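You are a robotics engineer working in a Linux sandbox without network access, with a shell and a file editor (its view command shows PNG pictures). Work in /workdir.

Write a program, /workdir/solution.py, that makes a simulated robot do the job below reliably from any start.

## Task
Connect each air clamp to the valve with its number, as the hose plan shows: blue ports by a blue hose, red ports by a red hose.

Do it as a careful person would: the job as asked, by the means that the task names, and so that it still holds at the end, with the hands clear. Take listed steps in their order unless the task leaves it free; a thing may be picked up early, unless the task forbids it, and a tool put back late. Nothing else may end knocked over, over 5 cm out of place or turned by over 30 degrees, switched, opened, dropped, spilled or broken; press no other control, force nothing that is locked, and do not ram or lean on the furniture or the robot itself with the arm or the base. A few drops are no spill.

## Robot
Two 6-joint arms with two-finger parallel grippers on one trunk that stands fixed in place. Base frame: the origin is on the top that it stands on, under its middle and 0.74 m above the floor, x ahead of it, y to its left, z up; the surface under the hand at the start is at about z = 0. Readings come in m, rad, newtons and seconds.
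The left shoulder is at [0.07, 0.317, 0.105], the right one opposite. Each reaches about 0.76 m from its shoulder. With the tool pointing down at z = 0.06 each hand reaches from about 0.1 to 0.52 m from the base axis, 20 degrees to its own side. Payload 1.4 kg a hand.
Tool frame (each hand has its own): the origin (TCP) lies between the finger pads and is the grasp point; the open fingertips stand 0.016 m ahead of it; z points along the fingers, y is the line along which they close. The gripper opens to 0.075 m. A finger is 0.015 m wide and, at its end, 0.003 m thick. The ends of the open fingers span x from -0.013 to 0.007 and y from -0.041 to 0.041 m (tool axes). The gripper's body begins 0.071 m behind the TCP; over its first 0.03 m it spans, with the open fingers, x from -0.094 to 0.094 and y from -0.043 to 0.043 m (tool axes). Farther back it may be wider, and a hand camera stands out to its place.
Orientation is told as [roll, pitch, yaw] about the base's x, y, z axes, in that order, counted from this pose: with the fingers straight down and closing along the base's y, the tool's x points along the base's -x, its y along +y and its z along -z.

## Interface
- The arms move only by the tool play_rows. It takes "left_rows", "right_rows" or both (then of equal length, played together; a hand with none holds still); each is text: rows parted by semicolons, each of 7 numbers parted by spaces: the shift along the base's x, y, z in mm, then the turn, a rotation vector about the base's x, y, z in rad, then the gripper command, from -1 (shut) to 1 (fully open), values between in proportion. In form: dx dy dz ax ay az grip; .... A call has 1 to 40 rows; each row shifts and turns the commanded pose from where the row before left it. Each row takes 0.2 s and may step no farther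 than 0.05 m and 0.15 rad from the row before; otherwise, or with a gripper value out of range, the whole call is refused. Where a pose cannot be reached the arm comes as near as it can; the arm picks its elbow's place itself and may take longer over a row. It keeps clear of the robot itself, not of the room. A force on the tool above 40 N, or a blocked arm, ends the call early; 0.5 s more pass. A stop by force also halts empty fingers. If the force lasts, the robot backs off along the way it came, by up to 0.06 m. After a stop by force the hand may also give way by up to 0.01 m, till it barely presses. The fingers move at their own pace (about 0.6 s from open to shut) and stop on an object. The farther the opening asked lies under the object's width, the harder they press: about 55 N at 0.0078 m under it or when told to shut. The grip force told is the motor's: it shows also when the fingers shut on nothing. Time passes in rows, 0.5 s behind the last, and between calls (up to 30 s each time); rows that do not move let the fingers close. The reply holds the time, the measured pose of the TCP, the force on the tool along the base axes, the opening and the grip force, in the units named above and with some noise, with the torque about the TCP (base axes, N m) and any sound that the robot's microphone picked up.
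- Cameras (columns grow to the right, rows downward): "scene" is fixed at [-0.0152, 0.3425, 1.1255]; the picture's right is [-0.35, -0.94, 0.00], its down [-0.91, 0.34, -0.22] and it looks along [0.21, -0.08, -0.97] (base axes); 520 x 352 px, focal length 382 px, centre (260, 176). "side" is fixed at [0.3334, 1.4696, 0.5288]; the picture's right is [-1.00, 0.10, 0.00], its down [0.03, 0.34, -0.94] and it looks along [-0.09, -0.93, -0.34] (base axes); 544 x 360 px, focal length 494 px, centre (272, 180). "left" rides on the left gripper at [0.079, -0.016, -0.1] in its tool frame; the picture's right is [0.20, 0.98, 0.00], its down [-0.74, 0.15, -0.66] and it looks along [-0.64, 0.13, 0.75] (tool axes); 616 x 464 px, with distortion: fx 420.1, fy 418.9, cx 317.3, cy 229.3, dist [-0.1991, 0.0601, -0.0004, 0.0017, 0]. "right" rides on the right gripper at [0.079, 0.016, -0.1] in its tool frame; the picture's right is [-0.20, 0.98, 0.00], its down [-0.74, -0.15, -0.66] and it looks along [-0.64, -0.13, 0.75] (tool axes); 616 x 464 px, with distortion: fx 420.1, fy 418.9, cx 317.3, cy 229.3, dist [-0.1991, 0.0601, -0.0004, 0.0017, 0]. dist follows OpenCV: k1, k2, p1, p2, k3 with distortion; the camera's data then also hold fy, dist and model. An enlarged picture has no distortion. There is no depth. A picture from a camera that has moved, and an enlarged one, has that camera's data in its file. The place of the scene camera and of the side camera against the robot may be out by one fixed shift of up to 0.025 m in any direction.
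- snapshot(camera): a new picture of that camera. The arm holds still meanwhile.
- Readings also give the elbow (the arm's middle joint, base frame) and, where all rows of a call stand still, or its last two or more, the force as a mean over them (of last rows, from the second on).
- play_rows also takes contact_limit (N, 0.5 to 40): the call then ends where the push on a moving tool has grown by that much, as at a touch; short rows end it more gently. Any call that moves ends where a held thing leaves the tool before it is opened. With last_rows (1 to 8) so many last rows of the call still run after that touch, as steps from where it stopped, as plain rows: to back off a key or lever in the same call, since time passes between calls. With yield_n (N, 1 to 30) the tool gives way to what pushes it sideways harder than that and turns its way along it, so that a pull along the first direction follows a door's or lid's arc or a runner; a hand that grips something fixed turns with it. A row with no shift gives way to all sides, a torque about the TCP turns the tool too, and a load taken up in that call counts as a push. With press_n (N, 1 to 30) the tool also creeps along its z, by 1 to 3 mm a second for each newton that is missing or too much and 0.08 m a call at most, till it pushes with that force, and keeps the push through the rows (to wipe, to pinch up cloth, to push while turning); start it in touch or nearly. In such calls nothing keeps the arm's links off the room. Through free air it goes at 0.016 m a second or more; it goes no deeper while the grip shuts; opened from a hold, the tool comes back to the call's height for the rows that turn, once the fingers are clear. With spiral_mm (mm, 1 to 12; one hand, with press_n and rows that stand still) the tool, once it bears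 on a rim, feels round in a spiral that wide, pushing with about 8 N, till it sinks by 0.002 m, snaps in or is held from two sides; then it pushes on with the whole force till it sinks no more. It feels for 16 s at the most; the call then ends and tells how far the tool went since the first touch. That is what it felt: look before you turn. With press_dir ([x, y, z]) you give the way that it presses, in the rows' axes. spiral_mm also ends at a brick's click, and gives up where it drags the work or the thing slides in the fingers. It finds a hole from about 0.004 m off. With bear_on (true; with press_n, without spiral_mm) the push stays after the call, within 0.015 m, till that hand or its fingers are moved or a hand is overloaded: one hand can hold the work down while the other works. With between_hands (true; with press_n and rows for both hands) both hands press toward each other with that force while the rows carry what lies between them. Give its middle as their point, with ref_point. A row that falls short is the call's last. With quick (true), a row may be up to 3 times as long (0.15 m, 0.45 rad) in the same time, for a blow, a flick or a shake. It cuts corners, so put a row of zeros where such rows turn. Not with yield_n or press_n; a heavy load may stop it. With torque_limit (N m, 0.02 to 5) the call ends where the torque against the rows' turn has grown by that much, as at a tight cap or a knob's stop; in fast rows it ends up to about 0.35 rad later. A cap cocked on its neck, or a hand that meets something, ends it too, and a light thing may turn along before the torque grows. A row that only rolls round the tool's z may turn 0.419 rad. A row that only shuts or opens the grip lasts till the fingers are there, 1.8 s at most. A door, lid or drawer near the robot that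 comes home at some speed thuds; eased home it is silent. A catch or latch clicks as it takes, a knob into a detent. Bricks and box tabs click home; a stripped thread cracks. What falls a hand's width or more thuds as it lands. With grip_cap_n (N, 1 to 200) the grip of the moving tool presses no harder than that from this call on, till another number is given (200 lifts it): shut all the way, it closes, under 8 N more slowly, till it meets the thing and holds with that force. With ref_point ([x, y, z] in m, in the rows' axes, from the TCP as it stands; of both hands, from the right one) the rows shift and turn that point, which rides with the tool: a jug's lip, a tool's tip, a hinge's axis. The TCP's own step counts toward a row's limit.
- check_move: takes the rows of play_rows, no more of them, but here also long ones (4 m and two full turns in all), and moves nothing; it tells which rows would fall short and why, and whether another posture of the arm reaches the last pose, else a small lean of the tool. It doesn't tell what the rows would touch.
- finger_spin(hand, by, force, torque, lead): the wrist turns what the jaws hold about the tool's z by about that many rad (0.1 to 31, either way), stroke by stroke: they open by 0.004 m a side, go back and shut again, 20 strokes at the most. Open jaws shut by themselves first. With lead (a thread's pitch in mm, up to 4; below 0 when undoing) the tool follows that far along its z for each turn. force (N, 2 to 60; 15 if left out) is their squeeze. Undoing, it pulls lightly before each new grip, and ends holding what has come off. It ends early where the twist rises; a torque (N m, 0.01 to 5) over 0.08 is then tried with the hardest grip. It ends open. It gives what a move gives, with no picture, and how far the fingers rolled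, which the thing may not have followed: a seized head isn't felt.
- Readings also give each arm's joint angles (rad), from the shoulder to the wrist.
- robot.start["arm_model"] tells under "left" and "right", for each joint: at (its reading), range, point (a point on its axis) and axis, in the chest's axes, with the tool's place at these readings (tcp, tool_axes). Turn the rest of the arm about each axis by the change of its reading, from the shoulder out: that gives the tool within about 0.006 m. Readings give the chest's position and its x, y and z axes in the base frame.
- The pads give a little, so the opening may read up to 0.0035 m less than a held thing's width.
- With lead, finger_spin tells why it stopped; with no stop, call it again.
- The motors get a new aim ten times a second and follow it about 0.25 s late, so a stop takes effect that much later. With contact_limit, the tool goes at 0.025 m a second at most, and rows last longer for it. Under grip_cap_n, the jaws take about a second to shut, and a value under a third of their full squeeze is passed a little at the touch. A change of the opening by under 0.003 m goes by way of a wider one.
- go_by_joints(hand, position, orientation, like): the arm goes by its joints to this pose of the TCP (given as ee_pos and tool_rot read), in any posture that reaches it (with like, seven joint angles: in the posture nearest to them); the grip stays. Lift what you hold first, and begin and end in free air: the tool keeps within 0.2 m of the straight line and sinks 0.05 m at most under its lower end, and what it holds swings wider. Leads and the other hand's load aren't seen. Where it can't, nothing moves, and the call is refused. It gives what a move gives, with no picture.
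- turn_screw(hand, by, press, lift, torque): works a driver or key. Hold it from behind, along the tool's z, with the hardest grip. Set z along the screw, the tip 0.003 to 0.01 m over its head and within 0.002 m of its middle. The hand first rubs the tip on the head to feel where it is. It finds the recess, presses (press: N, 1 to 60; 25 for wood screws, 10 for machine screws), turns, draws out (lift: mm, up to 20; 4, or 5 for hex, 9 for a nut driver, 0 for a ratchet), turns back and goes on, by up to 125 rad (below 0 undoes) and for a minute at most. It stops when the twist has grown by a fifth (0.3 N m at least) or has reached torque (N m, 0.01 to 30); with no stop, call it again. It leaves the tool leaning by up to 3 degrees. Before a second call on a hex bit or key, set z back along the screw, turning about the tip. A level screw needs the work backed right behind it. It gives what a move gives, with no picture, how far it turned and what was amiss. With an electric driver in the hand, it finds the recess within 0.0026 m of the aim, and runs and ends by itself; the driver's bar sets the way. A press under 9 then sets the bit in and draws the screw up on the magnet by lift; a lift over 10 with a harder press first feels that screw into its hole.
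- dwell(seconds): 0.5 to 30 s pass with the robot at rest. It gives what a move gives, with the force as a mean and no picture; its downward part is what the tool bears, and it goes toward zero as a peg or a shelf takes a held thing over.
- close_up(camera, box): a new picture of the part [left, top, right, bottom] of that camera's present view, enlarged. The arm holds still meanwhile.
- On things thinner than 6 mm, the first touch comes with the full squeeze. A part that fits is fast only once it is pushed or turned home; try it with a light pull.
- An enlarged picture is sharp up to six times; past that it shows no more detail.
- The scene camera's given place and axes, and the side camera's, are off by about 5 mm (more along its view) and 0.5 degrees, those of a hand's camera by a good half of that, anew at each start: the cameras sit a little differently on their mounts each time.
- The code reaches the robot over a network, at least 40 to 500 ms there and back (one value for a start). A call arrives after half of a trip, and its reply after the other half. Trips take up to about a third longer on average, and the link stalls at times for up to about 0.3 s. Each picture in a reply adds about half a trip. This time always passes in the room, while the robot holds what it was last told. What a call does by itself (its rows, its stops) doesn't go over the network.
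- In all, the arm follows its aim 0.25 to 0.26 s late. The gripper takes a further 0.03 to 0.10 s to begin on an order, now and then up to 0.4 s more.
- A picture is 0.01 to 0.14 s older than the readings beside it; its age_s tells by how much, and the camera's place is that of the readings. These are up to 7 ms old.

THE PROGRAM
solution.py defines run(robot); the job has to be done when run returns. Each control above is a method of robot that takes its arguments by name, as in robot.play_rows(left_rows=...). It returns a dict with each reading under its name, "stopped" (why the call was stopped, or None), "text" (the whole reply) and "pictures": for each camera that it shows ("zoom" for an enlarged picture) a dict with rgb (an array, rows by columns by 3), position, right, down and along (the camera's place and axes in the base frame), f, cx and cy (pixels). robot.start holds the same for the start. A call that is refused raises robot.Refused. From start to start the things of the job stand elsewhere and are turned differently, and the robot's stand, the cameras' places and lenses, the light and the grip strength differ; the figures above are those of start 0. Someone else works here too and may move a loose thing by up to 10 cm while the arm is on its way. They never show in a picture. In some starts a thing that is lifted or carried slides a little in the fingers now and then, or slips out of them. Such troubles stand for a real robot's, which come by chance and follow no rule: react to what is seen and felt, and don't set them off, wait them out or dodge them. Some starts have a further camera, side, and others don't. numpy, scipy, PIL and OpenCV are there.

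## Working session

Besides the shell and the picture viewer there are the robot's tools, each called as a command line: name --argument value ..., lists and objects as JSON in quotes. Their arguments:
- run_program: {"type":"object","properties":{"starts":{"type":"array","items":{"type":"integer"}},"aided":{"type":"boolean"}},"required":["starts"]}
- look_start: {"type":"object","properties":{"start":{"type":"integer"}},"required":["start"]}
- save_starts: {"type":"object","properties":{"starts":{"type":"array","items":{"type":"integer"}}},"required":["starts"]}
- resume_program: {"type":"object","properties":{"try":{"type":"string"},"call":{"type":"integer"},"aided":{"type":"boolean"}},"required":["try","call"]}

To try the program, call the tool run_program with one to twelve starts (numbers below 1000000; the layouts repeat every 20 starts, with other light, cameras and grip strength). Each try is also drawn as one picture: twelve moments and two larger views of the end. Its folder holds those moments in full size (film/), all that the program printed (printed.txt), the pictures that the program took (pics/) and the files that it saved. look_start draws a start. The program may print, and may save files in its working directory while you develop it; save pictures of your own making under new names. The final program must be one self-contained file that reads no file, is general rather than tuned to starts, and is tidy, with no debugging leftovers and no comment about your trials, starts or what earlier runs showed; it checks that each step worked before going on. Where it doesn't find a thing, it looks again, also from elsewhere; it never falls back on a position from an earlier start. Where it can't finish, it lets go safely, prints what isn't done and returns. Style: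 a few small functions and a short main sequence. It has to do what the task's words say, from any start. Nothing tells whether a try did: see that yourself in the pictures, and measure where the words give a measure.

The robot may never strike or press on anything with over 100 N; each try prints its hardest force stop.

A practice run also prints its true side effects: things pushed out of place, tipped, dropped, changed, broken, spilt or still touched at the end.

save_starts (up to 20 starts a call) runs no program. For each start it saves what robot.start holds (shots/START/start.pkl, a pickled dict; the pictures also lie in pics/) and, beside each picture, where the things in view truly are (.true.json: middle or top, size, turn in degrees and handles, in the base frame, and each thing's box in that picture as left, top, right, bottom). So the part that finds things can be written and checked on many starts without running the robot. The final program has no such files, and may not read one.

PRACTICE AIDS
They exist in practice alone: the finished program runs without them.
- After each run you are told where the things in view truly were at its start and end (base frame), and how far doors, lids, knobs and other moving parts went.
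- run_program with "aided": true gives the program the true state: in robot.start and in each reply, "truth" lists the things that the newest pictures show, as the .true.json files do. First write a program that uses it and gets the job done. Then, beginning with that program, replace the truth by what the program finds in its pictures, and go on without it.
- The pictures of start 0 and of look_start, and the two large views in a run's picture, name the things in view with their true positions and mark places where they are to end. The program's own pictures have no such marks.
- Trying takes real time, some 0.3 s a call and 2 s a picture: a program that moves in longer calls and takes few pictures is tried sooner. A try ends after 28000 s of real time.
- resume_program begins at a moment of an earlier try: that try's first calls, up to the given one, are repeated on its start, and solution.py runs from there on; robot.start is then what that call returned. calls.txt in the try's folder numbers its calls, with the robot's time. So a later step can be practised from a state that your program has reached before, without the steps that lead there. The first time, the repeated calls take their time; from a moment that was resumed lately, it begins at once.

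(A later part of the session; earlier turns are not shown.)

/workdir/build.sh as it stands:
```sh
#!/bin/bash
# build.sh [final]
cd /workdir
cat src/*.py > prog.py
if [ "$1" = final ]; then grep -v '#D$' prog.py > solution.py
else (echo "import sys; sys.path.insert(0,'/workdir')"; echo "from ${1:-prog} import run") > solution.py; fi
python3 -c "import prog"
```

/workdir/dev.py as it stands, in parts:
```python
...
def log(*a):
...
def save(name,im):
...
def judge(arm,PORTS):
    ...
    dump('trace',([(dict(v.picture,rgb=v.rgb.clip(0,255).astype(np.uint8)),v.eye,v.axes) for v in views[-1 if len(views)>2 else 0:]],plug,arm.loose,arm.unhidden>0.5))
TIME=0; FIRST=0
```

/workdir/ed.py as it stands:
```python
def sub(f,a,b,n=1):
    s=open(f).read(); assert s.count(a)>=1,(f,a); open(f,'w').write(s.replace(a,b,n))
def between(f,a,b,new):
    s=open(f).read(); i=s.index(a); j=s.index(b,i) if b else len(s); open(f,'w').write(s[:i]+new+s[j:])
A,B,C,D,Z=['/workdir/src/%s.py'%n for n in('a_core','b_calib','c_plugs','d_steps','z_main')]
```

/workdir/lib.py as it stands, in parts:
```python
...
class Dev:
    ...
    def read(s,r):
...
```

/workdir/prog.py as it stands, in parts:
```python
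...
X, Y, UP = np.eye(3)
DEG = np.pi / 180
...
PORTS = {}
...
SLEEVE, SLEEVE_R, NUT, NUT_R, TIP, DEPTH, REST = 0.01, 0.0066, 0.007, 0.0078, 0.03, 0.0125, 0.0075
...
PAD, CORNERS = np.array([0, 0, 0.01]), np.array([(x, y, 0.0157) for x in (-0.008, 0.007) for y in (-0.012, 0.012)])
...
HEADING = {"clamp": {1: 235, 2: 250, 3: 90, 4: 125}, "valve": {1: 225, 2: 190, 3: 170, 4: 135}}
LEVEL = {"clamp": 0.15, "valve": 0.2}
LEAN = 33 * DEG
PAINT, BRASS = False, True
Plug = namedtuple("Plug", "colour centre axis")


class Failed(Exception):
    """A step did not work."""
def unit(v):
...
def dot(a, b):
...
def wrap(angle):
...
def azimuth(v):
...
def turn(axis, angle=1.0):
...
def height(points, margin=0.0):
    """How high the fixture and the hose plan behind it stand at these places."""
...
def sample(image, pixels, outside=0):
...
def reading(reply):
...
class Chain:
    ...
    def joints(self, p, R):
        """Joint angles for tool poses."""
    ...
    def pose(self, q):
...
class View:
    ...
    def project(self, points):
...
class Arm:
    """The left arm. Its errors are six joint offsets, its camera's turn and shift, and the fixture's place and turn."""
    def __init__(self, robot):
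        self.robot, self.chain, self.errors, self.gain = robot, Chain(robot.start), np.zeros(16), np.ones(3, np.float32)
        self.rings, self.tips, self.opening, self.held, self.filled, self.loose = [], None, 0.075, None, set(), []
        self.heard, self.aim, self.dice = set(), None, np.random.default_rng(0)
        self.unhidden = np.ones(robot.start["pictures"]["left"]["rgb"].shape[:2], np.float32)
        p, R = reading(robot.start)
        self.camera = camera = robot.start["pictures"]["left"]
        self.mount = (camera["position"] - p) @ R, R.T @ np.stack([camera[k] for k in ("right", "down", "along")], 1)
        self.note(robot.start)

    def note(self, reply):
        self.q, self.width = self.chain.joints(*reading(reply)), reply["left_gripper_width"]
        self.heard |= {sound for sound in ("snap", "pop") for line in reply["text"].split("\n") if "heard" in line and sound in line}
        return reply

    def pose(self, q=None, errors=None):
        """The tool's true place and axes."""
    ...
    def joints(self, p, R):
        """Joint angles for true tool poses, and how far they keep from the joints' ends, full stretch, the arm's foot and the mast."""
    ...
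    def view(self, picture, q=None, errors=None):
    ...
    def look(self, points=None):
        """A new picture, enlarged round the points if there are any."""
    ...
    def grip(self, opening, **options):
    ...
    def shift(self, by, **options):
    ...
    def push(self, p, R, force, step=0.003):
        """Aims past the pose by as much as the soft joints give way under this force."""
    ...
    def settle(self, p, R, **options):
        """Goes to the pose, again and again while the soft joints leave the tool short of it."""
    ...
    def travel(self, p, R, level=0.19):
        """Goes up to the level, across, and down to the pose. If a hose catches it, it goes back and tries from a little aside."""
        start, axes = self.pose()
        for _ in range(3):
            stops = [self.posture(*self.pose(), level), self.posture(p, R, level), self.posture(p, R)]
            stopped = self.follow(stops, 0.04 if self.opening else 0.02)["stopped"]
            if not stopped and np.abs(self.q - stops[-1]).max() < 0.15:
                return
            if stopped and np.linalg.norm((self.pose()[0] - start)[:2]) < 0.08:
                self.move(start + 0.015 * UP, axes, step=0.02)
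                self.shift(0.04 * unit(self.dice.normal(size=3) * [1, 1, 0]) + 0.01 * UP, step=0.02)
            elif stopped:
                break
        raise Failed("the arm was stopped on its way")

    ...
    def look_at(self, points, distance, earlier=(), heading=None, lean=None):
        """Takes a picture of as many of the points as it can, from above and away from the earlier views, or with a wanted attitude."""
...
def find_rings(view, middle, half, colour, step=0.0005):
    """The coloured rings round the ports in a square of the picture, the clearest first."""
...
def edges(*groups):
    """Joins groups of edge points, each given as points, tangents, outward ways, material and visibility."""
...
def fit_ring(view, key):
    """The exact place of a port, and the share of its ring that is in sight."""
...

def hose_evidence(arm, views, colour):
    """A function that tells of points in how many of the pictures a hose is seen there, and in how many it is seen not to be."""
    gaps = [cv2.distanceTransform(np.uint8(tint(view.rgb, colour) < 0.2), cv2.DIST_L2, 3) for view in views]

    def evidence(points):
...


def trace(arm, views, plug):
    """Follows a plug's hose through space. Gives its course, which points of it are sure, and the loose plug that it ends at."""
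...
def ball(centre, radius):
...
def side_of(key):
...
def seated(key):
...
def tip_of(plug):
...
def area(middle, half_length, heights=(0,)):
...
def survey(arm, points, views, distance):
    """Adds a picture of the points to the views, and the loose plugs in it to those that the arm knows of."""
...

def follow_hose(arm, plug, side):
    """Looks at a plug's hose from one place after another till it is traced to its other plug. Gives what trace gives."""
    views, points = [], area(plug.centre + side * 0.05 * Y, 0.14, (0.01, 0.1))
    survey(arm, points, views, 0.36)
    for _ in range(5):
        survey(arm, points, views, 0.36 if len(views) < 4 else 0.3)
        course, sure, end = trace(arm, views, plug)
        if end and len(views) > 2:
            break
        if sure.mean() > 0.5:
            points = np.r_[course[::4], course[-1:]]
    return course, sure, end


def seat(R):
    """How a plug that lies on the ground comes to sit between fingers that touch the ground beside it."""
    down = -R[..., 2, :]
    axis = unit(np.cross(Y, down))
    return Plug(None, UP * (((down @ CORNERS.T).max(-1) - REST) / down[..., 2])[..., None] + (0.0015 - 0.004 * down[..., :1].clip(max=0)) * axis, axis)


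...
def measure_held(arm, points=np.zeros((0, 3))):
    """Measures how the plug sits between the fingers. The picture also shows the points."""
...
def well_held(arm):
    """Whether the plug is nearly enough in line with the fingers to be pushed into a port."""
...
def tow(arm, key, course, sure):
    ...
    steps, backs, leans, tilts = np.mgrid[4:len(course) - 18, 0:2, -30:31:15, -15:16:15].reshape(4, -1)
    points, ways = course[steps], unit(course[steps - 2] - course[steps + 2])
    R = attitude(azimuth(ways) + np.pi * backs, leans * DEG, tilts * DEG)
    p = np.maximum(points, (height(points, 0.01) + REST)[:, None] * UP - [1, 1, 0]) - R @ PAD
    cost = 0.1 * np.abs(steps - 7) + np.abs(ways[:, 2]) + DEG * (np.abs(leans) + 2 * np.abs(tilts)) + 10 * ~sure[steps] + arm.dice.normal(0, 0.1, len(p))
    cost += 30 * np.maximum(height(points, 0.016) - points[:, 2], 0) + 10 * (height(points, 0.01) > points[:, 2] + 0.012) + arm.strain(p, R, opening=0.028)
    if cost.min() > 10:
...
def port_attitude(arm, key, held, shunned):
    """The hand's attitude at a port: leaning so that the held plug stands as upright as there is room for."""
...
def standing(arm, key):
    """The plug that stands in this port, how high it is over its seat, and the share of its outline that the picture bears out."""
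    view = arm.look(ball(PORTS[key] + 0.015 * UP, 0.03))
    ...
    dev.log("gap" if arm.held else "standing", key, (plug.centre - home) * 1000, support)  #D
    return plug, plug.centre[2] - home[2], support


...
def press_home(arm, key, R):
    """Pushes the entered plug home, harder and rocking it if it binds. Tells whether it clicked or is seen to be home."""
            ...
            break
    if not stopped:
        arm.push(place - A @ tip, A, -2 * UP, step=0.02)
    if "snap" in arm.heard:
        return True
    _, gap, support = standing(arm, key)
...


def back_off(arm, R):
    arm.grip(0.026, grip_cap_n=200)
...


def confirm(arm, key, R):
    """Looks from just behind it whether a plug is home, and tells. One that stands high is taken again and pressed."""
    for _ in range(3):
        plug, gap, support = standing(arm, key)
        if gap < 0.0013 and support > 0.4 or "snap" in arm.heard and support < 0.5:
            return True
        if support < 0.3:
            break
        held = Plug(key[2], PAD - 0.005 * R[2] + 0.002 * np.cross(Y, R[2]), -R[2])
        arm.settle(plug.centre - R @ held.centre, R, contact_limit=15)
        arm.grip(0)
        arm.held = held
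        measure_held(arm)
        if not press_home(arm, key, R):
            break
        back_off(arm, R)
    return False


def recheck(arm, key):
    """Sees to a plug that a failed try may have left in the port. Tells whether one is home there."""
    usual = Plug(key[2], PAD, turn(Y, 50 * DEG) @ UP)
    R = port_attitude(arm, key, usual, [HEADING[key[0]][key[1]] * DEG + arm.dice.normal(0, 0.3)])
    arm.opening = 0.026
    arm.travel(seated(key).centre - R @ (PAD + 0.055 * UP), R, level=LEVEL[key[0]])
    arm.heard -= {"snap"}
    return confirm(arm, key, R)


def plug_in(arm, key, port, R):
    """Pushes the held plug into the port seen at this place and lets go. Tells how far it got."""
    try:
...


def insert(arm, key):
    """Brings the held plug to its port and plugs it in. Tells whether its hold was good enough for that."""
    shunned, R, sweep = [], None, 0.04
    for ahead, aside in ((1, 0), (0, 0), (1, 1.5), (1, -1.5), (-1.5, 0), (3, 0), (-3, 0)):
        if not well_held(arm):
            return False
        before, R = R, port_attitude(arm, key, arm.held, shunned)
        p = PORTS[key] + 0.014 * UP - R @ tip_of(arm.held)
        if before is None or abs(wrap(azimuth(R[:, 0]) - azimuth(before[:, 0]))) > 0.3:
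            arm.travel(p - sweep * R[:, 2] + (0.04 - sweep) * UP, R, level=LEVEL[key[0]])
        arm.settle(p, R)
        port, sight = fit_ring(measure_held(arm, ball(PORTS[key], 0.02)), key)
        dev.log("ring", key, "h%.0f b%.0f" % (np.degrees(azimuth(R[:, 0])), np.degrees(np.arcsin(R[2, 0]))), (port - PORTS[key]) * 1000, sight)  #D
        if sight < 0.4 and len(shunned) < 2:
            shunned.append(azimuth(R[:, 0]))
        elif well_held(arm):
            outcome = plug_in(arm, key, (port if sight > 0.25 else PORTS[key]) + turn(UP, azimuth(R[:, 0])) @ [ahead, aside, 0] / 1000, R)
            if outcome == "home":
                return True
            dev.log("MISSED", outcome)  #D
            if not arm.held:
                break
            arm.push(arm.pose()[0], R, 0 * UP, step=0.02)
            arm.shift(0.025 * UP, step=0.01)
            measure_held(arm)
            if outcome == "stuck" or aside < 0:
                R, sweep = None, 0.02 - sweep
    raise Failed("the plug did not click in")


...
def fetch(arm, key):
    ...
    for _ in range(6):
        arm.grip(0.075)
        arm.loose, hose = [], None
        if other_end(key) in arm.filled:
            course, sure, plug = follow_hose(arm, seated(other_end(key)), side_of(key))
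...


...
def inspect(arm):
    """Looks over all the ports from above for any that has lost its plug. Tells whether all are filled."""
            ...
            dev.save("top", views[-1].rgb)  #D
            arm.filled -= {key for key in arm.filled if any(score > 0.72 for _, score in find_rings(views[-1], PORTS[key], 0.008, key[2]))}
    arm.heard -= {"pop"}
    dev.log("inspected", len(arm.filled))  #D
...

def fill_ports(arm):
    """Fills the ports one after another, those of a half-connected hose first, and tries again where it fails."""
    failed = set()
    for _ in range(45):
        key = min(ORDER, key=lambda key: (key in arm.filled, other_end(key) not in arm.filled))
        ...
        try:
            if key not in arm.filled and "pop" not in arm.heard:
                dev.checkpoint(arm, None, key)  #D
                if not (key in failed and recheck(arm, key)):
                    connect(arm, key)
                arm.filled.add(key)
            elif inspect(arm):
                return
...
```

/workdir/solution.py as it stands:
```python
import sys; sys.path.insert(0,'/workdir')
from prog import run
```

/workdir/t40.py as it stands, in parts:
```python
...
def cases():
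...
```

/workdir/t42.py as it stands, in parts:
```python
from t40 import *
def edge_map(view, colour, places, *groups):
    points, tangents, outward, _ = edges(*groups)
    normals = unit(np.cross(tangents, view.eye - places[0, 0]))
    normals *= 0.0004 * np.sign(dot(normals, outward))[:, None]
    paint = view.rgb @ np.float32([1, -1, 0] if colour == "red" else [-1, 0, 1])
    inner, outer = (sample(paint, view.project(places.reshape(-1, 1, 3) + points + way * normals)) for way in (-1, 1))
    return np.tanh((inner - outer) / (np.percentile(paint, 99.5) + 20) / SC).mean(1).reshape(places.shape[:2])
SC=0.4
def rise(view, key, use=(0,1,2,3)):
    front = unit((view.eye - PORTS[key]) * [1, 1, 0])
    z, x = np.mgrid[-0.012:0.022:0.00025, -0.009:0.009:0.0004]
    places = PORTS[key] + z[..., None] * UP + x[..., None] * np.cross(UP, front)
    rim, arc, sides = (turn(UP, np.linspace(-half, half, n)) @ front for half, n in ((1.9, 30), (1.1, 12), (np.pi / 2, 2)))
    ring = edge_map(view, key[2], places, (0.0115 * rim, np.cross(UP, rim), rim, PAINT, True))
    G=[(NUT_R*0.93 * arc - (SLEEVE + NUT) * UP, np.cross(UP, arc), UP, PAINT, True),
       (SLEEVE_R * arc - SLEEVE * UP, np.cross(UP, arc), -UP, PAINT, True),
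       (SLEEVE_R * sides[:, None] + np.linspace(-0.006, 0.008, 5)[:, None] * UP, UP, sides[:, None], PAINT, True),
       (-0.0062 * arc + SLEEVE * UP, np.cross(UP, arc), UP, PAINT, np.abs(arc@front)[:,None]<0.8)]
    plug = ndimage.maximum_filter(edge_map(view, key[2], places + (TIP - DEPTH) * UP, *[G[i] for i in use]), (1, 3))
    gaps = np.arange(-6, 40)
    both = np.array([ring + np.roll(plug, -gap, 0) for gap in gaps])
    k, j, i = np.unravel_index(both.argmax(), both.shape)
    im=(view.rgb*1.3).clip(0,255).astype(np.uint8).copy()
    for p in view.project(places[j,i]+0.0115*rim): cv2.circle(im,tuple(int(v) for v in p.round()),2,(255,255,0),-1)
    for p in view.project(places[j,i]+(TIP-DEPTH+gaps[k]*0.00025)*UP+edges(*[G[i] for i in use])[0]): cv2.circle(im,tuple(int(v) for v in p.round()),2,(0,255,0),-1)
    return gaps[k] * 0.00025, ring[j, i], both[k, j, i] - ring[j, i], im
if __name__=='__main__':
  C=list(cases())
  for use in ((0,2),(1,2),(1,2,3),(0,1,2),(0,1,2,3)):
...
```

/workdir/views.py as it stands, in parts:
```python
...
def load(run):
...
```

```bash
cd /workdir && cp -r src src_old8 && python3 - <<'E'
from ed import *
# core
sub(A,'''        self.heard, self.aim, self.dice = set(), None, np.random.default_rng(0)
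''','''        self.latched, self.redone, self.heard, self.aim, self.dice = set(), [], set(), None, np.random.default_rng(0)
''')
sub(A,'''        self.q, self.width = self.chain.joints(*reading(reply)), reply["left_gripper_width"]
''','''        self.q, self.width, self.time = self.chain.joints(*reading(reply)), reply["left_gripper_width"], reply["time"]
''')
sub(A,'''            if stopped and np.linalg.norm((self.pose()[0] - start)[:2]) < 0.08:
''','''            if not stopped:
                self.shift(0.05 * unit((self.pose()[0] - self.shoulder) * [1, 1, 0]) + 0.02 * UP, step=0.02)
            elif np.linalg.norm((self.pose()[0] - start)[:2]) < 0.08:
''')
sub(A,'''            elif stopped:
                break
''','''            else:
                break
''')
sub(A,'If a hose catches it, it goes back and tries from a little aside.','If it is held up, it tries again from a little aside.')
sub(A,'''LEAN = 33 * DEG
''','''LEAN = 33 * DEG

# The seconds after which no new port is begun.
PATIENCE = 2700

''')
# vision
sub(C,'''def hose_evidence(''','''def edge_map(view, colour, places, *groups):
    """For each of the places, how clearly the colour ends along these edges if they lie there."""
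    points, tangents, outward, _ = edges(*groups)
    normals = unit(np.cross(tangents, view.eye - places[0, 0]))
    normals *= 0.0004 * np.sign(dot(normals, outward))[:, None]
    paint = view.rgb @ np.float32([1, -1, 0] if colour == "red" else [-1, 0, 1])
    inner, outer = (sample(paint, view.project(places.reshape(-1, 1, 3) + points + way * normals)) for way in (-1, 1))
    return np.tanh(2.5 * (inner - outer) / (np.percentile(paint, 99.5) + 20)).mean(1).reshape(places.shape[:2])


def rise(view, key):
    """How high the plug in this port stands over its seat, seen from afar: not a number if it is hidden."""
    front, (z, x) = unit((view.eye - PORTS[key]) * [1, 1, 0]), np.mgrid[-0.012:0.022:0.00025, -0.009:0.009:0.0004]
    places, gaps = PORTS[key] + z[..., None] * UP + x[..., None] * np.cross(UP, front), np.arange(-6, 40)
    rim, arc, sides = (turn(UP, np.linspace(-half, half, count)) @ front for half, count in ((1.9, 30), (1.1, 12), (np.pi / 2, 2)))
    ring = edge_map(view, key[2], places, (0.0115 * rim, np.cross(UP, rim), rim, PAINT, True))
    sleeve = edge_map(view, key[2], places + (TIP - DEPTH) * UP,
                      (SLEEVE_R * arc - SLEEVE * UP, np.cross(UP, arc), -UP, PAINT, True),
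                      (SLEEVE_R * sides[:, None] + np.linspace(-0.006, 0.008, 5)[:, None] * UP, UP, sides[:, None], PAINT, True),
                      (SLEEVE * UP - 0.0062 * arc, np.cross(UP, arc), UP, PAINT, np.abs(arc @ front)[:, None] < 0.8))
    sleeves = np.array([np.roll(ndimage.maximum_filter(sleeve, (1, 3)), -gap, 0) for gap in gaps])
    best = np.unravel_index((ring + sleeves).argmax(), sleeves.shape)
    dev.log("rise", key, gaps[best[0]] / 4, float(ring[best[1:]]), float(sleeves[best]))  #D
    dev.save("rise", view.rgb)  #D
    return gaps[best[0]] * 0.00025 if ring[best[1:]] > 0.5 and sleeves[best] > 0.35 else np.nan


def hose_evidence(''')
# steps
between(D,'def follow_hose(','def seat(R)','''def follow_hose(arm, plug, side):
    """Looks at a plug's hose from one place after another till it is traced to its other plug, or only one is left to be that."""
    views, points = [], area(plug.centre + side * 0.05 * Y, 0.14, (0.01, 0.1))
    last = sum(key[2] == plug.colour and side_of(key) == side for key in arm.filled) == 3
    survey(arm, points, views, 0.36)
    for _ in range(5):
        survey(arm, points, views, 0.36 if len(views) < 4 else 0.3)
        course, sure, end = trace(arm, views, plug)
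        left = [other for other in arm.loose if other.colour == plug.colour and side * other.centre[1] > -0.15]
        if last and len(left) == 1 and len(views) > 3 and not end:
            course, sure, _ = trace(arm, views, left[0])
            return course[::-1], sure[::-1], left[0]
        if end and len(views) > 2:
            break
        if sure.mean() > 0.5:
            points = np.r_[course[::4], course[-1:]]
    return course, sure, end


''')
sub(D,'''    points, ways = course[steps], unit(course[steps - 2] - course[steps + 2])
''','''    points, ways = course[steps], unit(course[steps - 2] - course[steps + 2])
    points[:, 2] = np.maximum(points[:, 2], height(points) + REST)
''')
sub(D,'''    p = np.maximum(points, (height(points, 0.01) + REST)[:, None] * UP - [1, 1, 0]) - R @ PAD
''','''    p, edge = points - R @ PAD, height(points, 0.012) - points[:, 2]
''')
sub(D,'''10 * (height(points, 0.01) > points[:, 2] + 0.012) + arm.strain''','''3 * (edge > 0.002) + 7 * (edge > 0.01) + arm.strain''')
sub(D,'''how high it is over its seat, and the share''','''whether it is down on its seat, and the share''')
sub(D,'''    return plug, plug.centre[2] - home[2], support
''','''    return plug, support > 0.4 and plug.centre[2] - home[2] < 0.0014 + 0.0005 * arm.redone.count(key) * (key in arm.latched), support
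''')
between(D,'''    if "snap" in arm.heard:
        return True''','def back_off','''    if "snap" not in arm.heard:
        return standing(arm, key)[1]
    arm.heard -= {"snap"}
    arm.latched.add(key)
    return True


def draw_out(arm, key, R):
    """Lifts the held plug out of the port again."""
    arm.push(arm.pose()[0], R, 0 * UP, step=0.02)
    arm.shift(0.025 * UP, step=0.01)
    if key in arm.latched:
        arm.latched.remove(key)
        arm.redone.append(key)
        arm.shift(0.015 * UP, step=0.01)
        arm.heard -= {"pop"}
        dev.log("DRAWN", key)  #D
    measure_held(arm)


''')
between(D,'def confirm(','def plug_in(','''def confirm(arm, key, R):
    """Looks from just behind it whether a plug is home, and tells. One that stands high is taken again and pressed."""
    for again in (True, True, False):
        plug, home, support = standing(arm, key)
        if home or support < (0.45 if key in arm.latched else 0.3):
            return home or key in arm.latched
        held = Plug(key[2], PAD - 0.005 * R[2] + 0.002 * np.cross(Y, R[2]), -R[2])
        arm.settle(plug.centre - R @ held.centre, R, contact_limit=15)
        arm.grip(0)
        arm.held = held
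        measure_held(arm)
        if not (again and press_home(arm, key, R)):
            return False
        back_off(arm, R)


def recheck(arm, key):
    """Sees to a plug that may stand in the port: it is pressed home or else drawn out. Tells whether one is home there."""
    usual = Plug(key[2], PAD, turn(Y, 50 * DEG) @ UP)
    R = port_attitude(arm, key, usual, [HEADING[key[0]][key[1]] * DEG + arm.dice.normal(0, 0.3)])
    arm.opening = 0.026
    arm.travel(seated(key).centre - R @ (PAD + 0.055 * UP), R, level=LEVEL[key[0]])
    home = confirm(arm, key, R)
    if arm.held:
        draw_out(arm, key, R)
    return home


''')
between(D,'def insert(',None,'''def insert(arm, key):
    """Brings the held plug to its port and plugs it in, from another side where that fails. Tells whether its hold was good enough."""
    shunned, blind, R, sweep = [], 0, None, 0.04
    for ahead, aside in ((1, 0), (0, 0), (1, 1.5), (1, 0), (1, -1.5), (1, 0), (-1.5, 0), (3, 0)):
        if not well_held(arm):
            return False
        before, R = R, port_attitude(arm, key, arm.held, shunned)
        p = PORTS[key] + 0.014 * UP - R @ tip_of(arm.held)
        if before is None or abs(wrap(azimuth(R[:, 0]) - azimuth(before[:, 0]))) > 0.3:
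            arm.travel(p - sweep * R[:, 2] + (0.04 - sweep) * UP, R, level=LEVEL[key[0]])
        arm.settle(p, R)
        port, sight = fit_ring(measure_held(arm, ball(PORTS[key], 0.02)), key)
        dev.log("ring", key, "h%.0f b%.0f" % (np.degrees(azimuth(R[:, 0])), np.degrees(np.arcsin(R[2, 0]))), (port - PORTS[key]) * 1000, sight)  #D
        if sight < 0.4 and blind < 2:
            shunned, blind = [*shunned, azimuth(R[:, 0])], blind + 1
        elif well_held(arm):
            outcome = plug_in(arm, key, (port if sight > 0.25 else PORTS[key]) + turn(UP, azimuth(R[:, 0])) @ [ahead, aside, 0] / 1000, R)
            if outcome == "home":
                return True
            dev.log("MISSED", outcome)  #D
            if not arm.held:
                break
            draw_out(arm, key, R)
            if outcome == "stuck" or aside:
                shunned, R, sweep = [*shunned, azimuth(R[:, 0])], None, 0.02 - sweep
    raise Failed("the plug did not click in")
''')
# main
sub(Z,'''            arm.filled -= {key for key in arm.filled if any(score > 0.72 for _, score in find_rings(views[-1], PORTS[key], 0.008, key[2]))}
''','''            empty = {key for key in PORTS if any(score > 0.72 for _, score in find_rings(views[-1], PORTS[key], 0.008, key[2]))}
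            arm.filled, arm.latched = arm.filled - empty, arm.latched - empty
''')
sub(Z,'''def fill_ports(arm):''','''def raised_plugs(arm):
    """Looks at all the plugs from aside. Gives the ports in which they are seen to stand high."""
    raised = set()
    for group in ("clamp", -1), ("valve", -1), ("valve", 1), ("clamp", 1):
        keys = [key for key in arm.filled if (key[0], side_of(key)) == group]
        for heading in (135, 235, 160, 205):
            if keys:
                arm.look_at(np.array([PORTS[key] for key in keys]), 0.31, heading=heading * DEG, lean=-30 * DEG)
            gaps = {key: rise(arm.look(ball(PORTS[key] + 0.012 * UP, 0.028)), key) for key in keys}
            keys = [key for key in keys if not gaps[key] < 0.0016]
            raised = raised - (gaps.keys() - keys) | {key for key in keys if gaps[key] > 0}
    dev.log("raised", raised)  #D
    return raised


def fill_ports(arm):''')
sub(Z,'''        try:
            if key not in arm.filled and''','''        if arm.time > PATIENCE:
            return
        try:
            if key not in arm.filled and''')
sub(Z,'if not (key in failed and recheck','if not (key in failed | arm.latched and recheck')
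sub(Z,'''        fill_ports(arm)
    except''','''        fill_ports(arm)
        arm.filled -= raised_plugs(arm)
        fill_ports(arm)
    except''')
E
sed -i 's/^TIME=0; FIRST=0/TIME=1900; FIRST=0/' dev.py && ./build.sh && cat > t43.py <<'E'
from t40 import *
L=[]
dev.log=lambda *a:L.append(a); dev.save=lambda *a:None
E=[]
for f,v,key,t in cases():
    g=rise(v,key); E.append((g*1000,t[0],*L[-1][2:]))
E=np.array(E)
print('nan',np.isnan(E[:,0]).sum(),E[np.isnan(E[:,0])])
print('seated',np.sort(E[E[:,1]<1,0])[-25:]); print('high',E[E[:,1]>1])
E
python3 t43.py
```

```text
nan 19 [[  nan -0.3   0.5   0.34  0.34]
 [  nan -0.3   0.    0.47  0.86]
 [  nan  5.7   5.75  0.22  0.34]
 [  nan -0.3   0.5   0.39  0.25]
 [  nan -0.3   0.    0.46  0.87]
 [  nan -0.3   0.25  0.37  0.28]
 [  nan -0.3  -0.5   0.39  0.29]
 [  nan  5.7   6.5   0.89  0.23]
 [  nan  5.7   6.5   0.18  0.49]
 [  nan -0.3  -0.25  0.37  0.22]
 [  nan  0.7   0.5   0.45  0.38]
 [  nan -0.3   0.25  0.38  0.29]
 [  nan -0.3   0.    0.49  0.75]
 [  nan  7.7   8.25  0.2   0.76]
 [  nan -0.3   0.25  0.34  0.37]
 [  nan  7.7   9.    0.9   0.25]
 [  nan -0.3   0.25  0.4   0.28]
 [  nan  3.7   3.75  0.36  0.75]
 [  nan -0.3   0.25  0.44  0.44]]
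seated [0.75 0.75 0.75 0.75 0.75 0.75 0.75 0.75 0.75 0.75 1.   1.    nan  nan  nan  nan  nan  nan  nan  nan  nan  nan  nan  nan  nan]
high [[6.   5.7  6.   0.85 0.58]
 [ nan 5.7  5.75 0.22 0.34]
 [6.75 5.7  6.75 0.89 0.61]
 [6.75 5.7  6.75 0.83 0.58]
 [7.5  5.7  7.5  0.92 0.79]
 [ nan 5.7  6.5  0.89 0.23]
 [3.25 2.7  3.25 0.82 0.84]
 [ nan 5.7  6.5  0.18 0.49]
 [3.   2.7  3.   0.83 0.86]
 [7.   5.7  7.   0.75 0.75]
 [2.75 2.7  2.75 0.85 0.87]
 [6.75 5.7  6.75 0.56 0.67]
 [3.   2.7  3.   0.8  0.93]
 [7.25 5.7  7.25 0.86 0.69]
 [2.75 2.7  2.75 0.77 0.83]
 [ nan 7.7  8.25 0.2  0.76]
 [9.25 7.7  9.25 0.94 0.44]
 [9.25 7.7  9.25 0.94 0.9 ]
 [8.5  7.7  8.5  0.61 0.85]
 [ nan 7.7  9.   0.9  0.25]
 [ nan 3.7  3.75 0.36 0.75]
 [3.5  3.7  3.5  0.94 0.88]
 [3.25 3.7  3.25 0.93 0.85]
 [3.5  3.7  3.5  0.91 0.77]
 [3.5  3.7  3.5  0.89 0.83]]
```

```bash
cd /workdir && python3 - <<'E'
from ed import *
sub(C,'if ring[best[1:]] > 0.5 and sleeves[best] > 0.35 else','if min(ring[best[1:]], sleeves[best]) > 0.3 and (ring + sleeves)[best] > 1 else')
sub(Z,'''        fill_ports(arm)
        arm.filled -= raised_plugs(arm)
        fill_ports(arm)
''','''        fill_ports(arm)
''')
sub(Z,'''    raised = set()
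    for group''','''    arm.grip(0.075)
    raised = set()
    for group''')
sub(Z,'''    failed = set()
''','''    failed, gauged = set(), False
''')
sub(Z,'''            elif inspect(arm):''','''            elif key in arm.filled and not gauged:
                gauged = True
                arm.filled -= raised_plugs(arm)
            elif inspect(arm):''')
E
./build.sh; ls shots | head -3; cat > t44.py <<'E'
import pickle,numpy as np,dev
from prog import *
class Rb: pass
r=Rb(); r.start=pickle.load(open('shots/0/start.pkl','rb')); arm=Arm(r); arm.errors[12:15]=0.355,0.25,0; arm.filled=set(PORTS)
def travel(p,R,level=0): arm.q=arm.joints(p,R)[0]
arm.travel=travel; arm.look=lambda pts=None: arm.view(arm.camera)
for group in ("clamp", -1), ("valve", -1), ("valve", 1), ("clamp", 1):
    keys = [key for key in PORTS if (key[0], side_of(key)) == group]
    for heading in (135, 235, 160, 205,60,115):
        P=np.array([PORTS[key] for key in keys]); v=arm.look_at(P, 0.31, heading=heading * DEG, lean=-30 * DEG); p,R=arm.pose(); d=v.eye-P
        print(group,heading,'p',(p*1000).round(),'h%.0f b%.0f'%(np.degrees(azimuth(R[:,0]))%360,np.degrees(np.arcsin(R[2,0]))),'az',(np.degrees(azimuth(d))%360).round(),'el',np.degrees(np.arcsin(unit(d)[:,2])).round(),v.project(P).round().astype(int).tolist())
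E
python3 t44.py
```

```text
0
1
10
('clamp', -1) 135 p [-84. -50. 205.] h140 b-19 az [114. 110. 138. 132.] el [54. 49. 45. 42.] [[297, 22], [260, 39], [369, 134], [334, 142]]
('clamp', -1) 235 p [-143. -220.  177.] h230 b-19 az [232. 226. 216. 210.] el [43. 47. 35. 37.] [[388, 152], [366, 116], [280, 174], [256, 146]]
('clamp', -1) 160 p [-162. -119.  189.] h165 b-30 az [173. 163. 175. 169.] el [45. 44. 33. 33.] [[337, 38], [284, 37], [343, 128], [303, 126]]
('clamp', -1) 205 p [-158. -192.  177.] h195 b-20 az [213. 204. 202. 196.] el [45. 47. 35. 36.] [[373, 114], [329, 96], [309, 189], [272, 177]]
('clamp', -1) 60 p [-53. -58. 214.] h57 b-10 az [ 73.  75. 106. 103.] el [54. 50. 55. 50.] [[244, 99], [263, 131], [378, 43], [387, 80]]
('clamp', -1) 115 p [-80. -25. 189.] h105 b-30 az [100.  98. 123. 119.] el [42. 38. 37. 34.] [[259, 49], [244, 78], [389, 100], [366, 121]]
('valve', -1) 135 p [ 34.  18. 189.] h135 b-30 az [144. 149. 133. 138.] el [42. 39. 37. 35.] [[343, 60], [368, 88], [269, 89], [296, 112]]
('valve', -1) 235 p [  39. -157.  186.] h249 b-29 az [241. 235. 232. 226.] el [36. 34. 43. 40.] [[350, 120], [311, 117], [325, 54], [281, 54]]
('valve', -1) 160 p [  5. -39. 189.] h165 b-30 az [178. 178. 162. 164.] el [41. 37. 39. 36.] [[363, 74], [362, 104], [270, 73], [277, 101]]
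('valve', -1) 205 p [  24. -133.  189.] h210 b-30 az [224. 219. 211. 207.] el [37. 35. 42. 39.] [[365, 99], [335, 117], [296, 55], [268, 78]]
('valve', -1) 60 p [ 97.  -5. 223.] h60 b-0 az [ 95. 111.  93. 104.] el [67. 66. 57. 56.] [[280, 58], [326, 39], [310, 132], [350, 115]]
('valve', -1) 115 p [ 58.  40. 189.] h120 b-30 az [127. 134. 119. 124.] el [43. 40. 36. 35.] [[330, 55], [366, 80], [273, 97], [307, 116]]
('valve', 1) 135 p [ 34. 146. 189.] h135 b-30 az [144. 149. 133. 138.] el [42. 39. 37. 35.] [[343, 60], [368, 88], [269, 89], [296, 112]]
('valve', 1) 235 p [ 45. -30. 189.] h225 b-30 az [238. 232. 228. 222.] el [36. 35. 43. 40.] [[360, 106], [323, 117], [310, 53], [271, 70]]
('valve', 1) 160 p [  5.  89. 189.] h165 b-30 az [178. 178. 162. 164.] el [41. 37. 39. 36.] [[363, 74], [362, 104], [270, 73], [277, 101]]
('valve', 1) 205 p [ 24.  -5. 189.] h210 b-30 az [224. 219. 211. 207.] el [37. 35. 42. 39.] [[365, 99], [335, 117], [296, 55], [268, 78]]
('valve', 1) 60 p [104.  54. 227.] h60 b30 az [237. 202. 105. 135.] el [86. 81. 81. 78.] [[281, 115], [324, 99], [311, 197], [353, 181]]
('valve', 1) 115 p [ 40. 184. 153.] h120 b-30 az [128. 134. 120. 126.] el [34. 32. 29. 27.] [[330, 122], [365, 143], [274, 154], [307, 170]]
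('clamp', 1) 135 p [-144.  177.  200.] h130 b-19 az [158. 165. 146. 155.] el [38. 40. 50. 52.] [[334, 131], [369, 111], [254, 62], [295, 33]]
('clamp', 1) 235 p [-100.    7.  153.] h240 b-30 az [236. 239. 256. 258.] el [29. 27. 34. 30.] [[247, 144], [266, 165], [380, 129], [390, 154]]
('clamp', 1) 160 p [-162.  168.  189.] h165 b-30 az [169. 175. 163. 173.] el [33. 33. 44. 45.] [[303, 126], [343, 128], [284, 37], [337, 37]]
('clamp', 1) 205 p [-122.   50.  189.] h225 b-30 az [220. 225. 239. 243.] el [36. 34. 44. 40.] [[251, 96], [279, 118], [368, 51], [391, 81]]
('clamp', 1) 60 p [-80. 106. 220.] h60 b40 az [189. 205. 252. 264.] el [71. 69. 87. 81.] [[387, 147], [371, 106], [261, 194], [245, 151]]
('clamp', 1) 115 p [-138.  204.  188.] h117 b-10 az [148. 155. 132. 140.] el [40. 41. 49. 53.] [[349, 185], [377, 159], [248, 137], [277, 103]]
```

```bash
cd /workdir && sed -i 's/for heading in (135, 235, 160, 205):/for heading in (135, 210, 235, 115):/' src/z_main.py && ./build.sh && cat solution.py && python3 -m pyflakes prog.py 2>/dev/null; sed -n '/^def raised_plugs/,$p' src/z_main.py
```

```text
import sys; sys.path.insert(0,'/workdir')
from prog import run
def raised_plugs(arm):
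    """Looks at all the plugs from aside. Gives the ports in which they are seen to stand high."""
    arm.grip(0.075)
    raised = set()
    for group in ("clamp", -1), ("valve", -1), ("valve", 1), ("clamp", 1):
        keys = [key for key in arm.filled if (key[0], side_of(key)) == group]
        for heading in (135, 210, 235, 115):
            if keys:
                arm.look_at(np.array([PORTS[key] for key in keys]), 0.31, heading=heading * DEG, lean=-30 * DEG)
            gaps = {key: rise(arm.look(ball(PORTS[key] + 0.012 * UP, 0.028)), key) for key in keys}
            keys = [key for key in keys if not gaps[key] < 0.0016]
            raised = raised - (gaps.keys() - keys) | {key for key in keys if gaps[key] > 0}
    dev.log("raised", raised)  #D
    return raised


def fill_ports(arm):
    """Fills the ports one after another, those of a half-connected hose first, and tries again where it fails."""
    failed, gauged = set(), False
    for _ in range(45):
        key = min(ORDER, key=lambda key: (key in arm.filled, other_end(key) not in arm.filled))
        key = dev.subset(arm, ORDER, key, other_end)  #D
        if key is None: return  #D
        if arm.time > PATIENCE:
            return
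        try:
            if key not in arm.filled and "pop" not in arm.heard:
                dev.checkpoint(arm, None, key)  #D
                if not (key in failed | arm.latched and recheck(arm, key)):
                    connect(arm, key)
                arm.filled.add(key)
            elif key in arm.filled and not gauged:
                gauged = True
                arm.filled -= raised_plugs(arm)
            elif inspect(arm):
                return
        except (Failed, arm.robot.Refused) as reason:
            print(f"{key[0]} {key[1]}, {key[2]} port: {reason}")
            dev.log("FAILED", key, reason)  #D
            dev.side(arm, True)  #D
            failed.add(key)
            let_go(arm, key)


def run(robot):
    if robot.start["time"] > 1: return fill_ports(dev.resume(robot, Arm))  #D
    dev.S["cams"] = robot.start["pictures"]  #D
    arm = Arm(robot)
    try:
        calibrate(arm)
        fill_ports(arm)
    except (Failed, robot.Refused) as reason:
        print("Gave up:", reason)
    arm.grip(0.075)
    arm.shift(0.05 * UP)
    missing = [f"{kind} {n} {colour}" for kind, n, colour in ORDER if (kind, n, colour) not in arm.filled]
    print("Not connected: " + ", ".join(missing) if missing else "All eight hoses are connected.")
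    dev.side(arm, True)  #D
```

```bash
cd /workdir && python3 - <<'E'
from ed import *
s=open(Z).read()
s+='    dev.S["aided"] = "truth" in robot.start; dev.judge(arm, PORTS)  #D\n'
open(Z,'w').write(s)
E
./build.sh; tail -3 src/z_main.py; df -h /workdir | tail -1
```

```text
    print("Not connected: " + ", ".join(missing) if missing else "All eight hoses are connected.")
    dev.side(arm, True)  #D
    dev.S["aided"] = "truth" in robot.start; dev.judge(arm, PORTS)  #D
/dev/vda        252G   15G   67G  18% /
```

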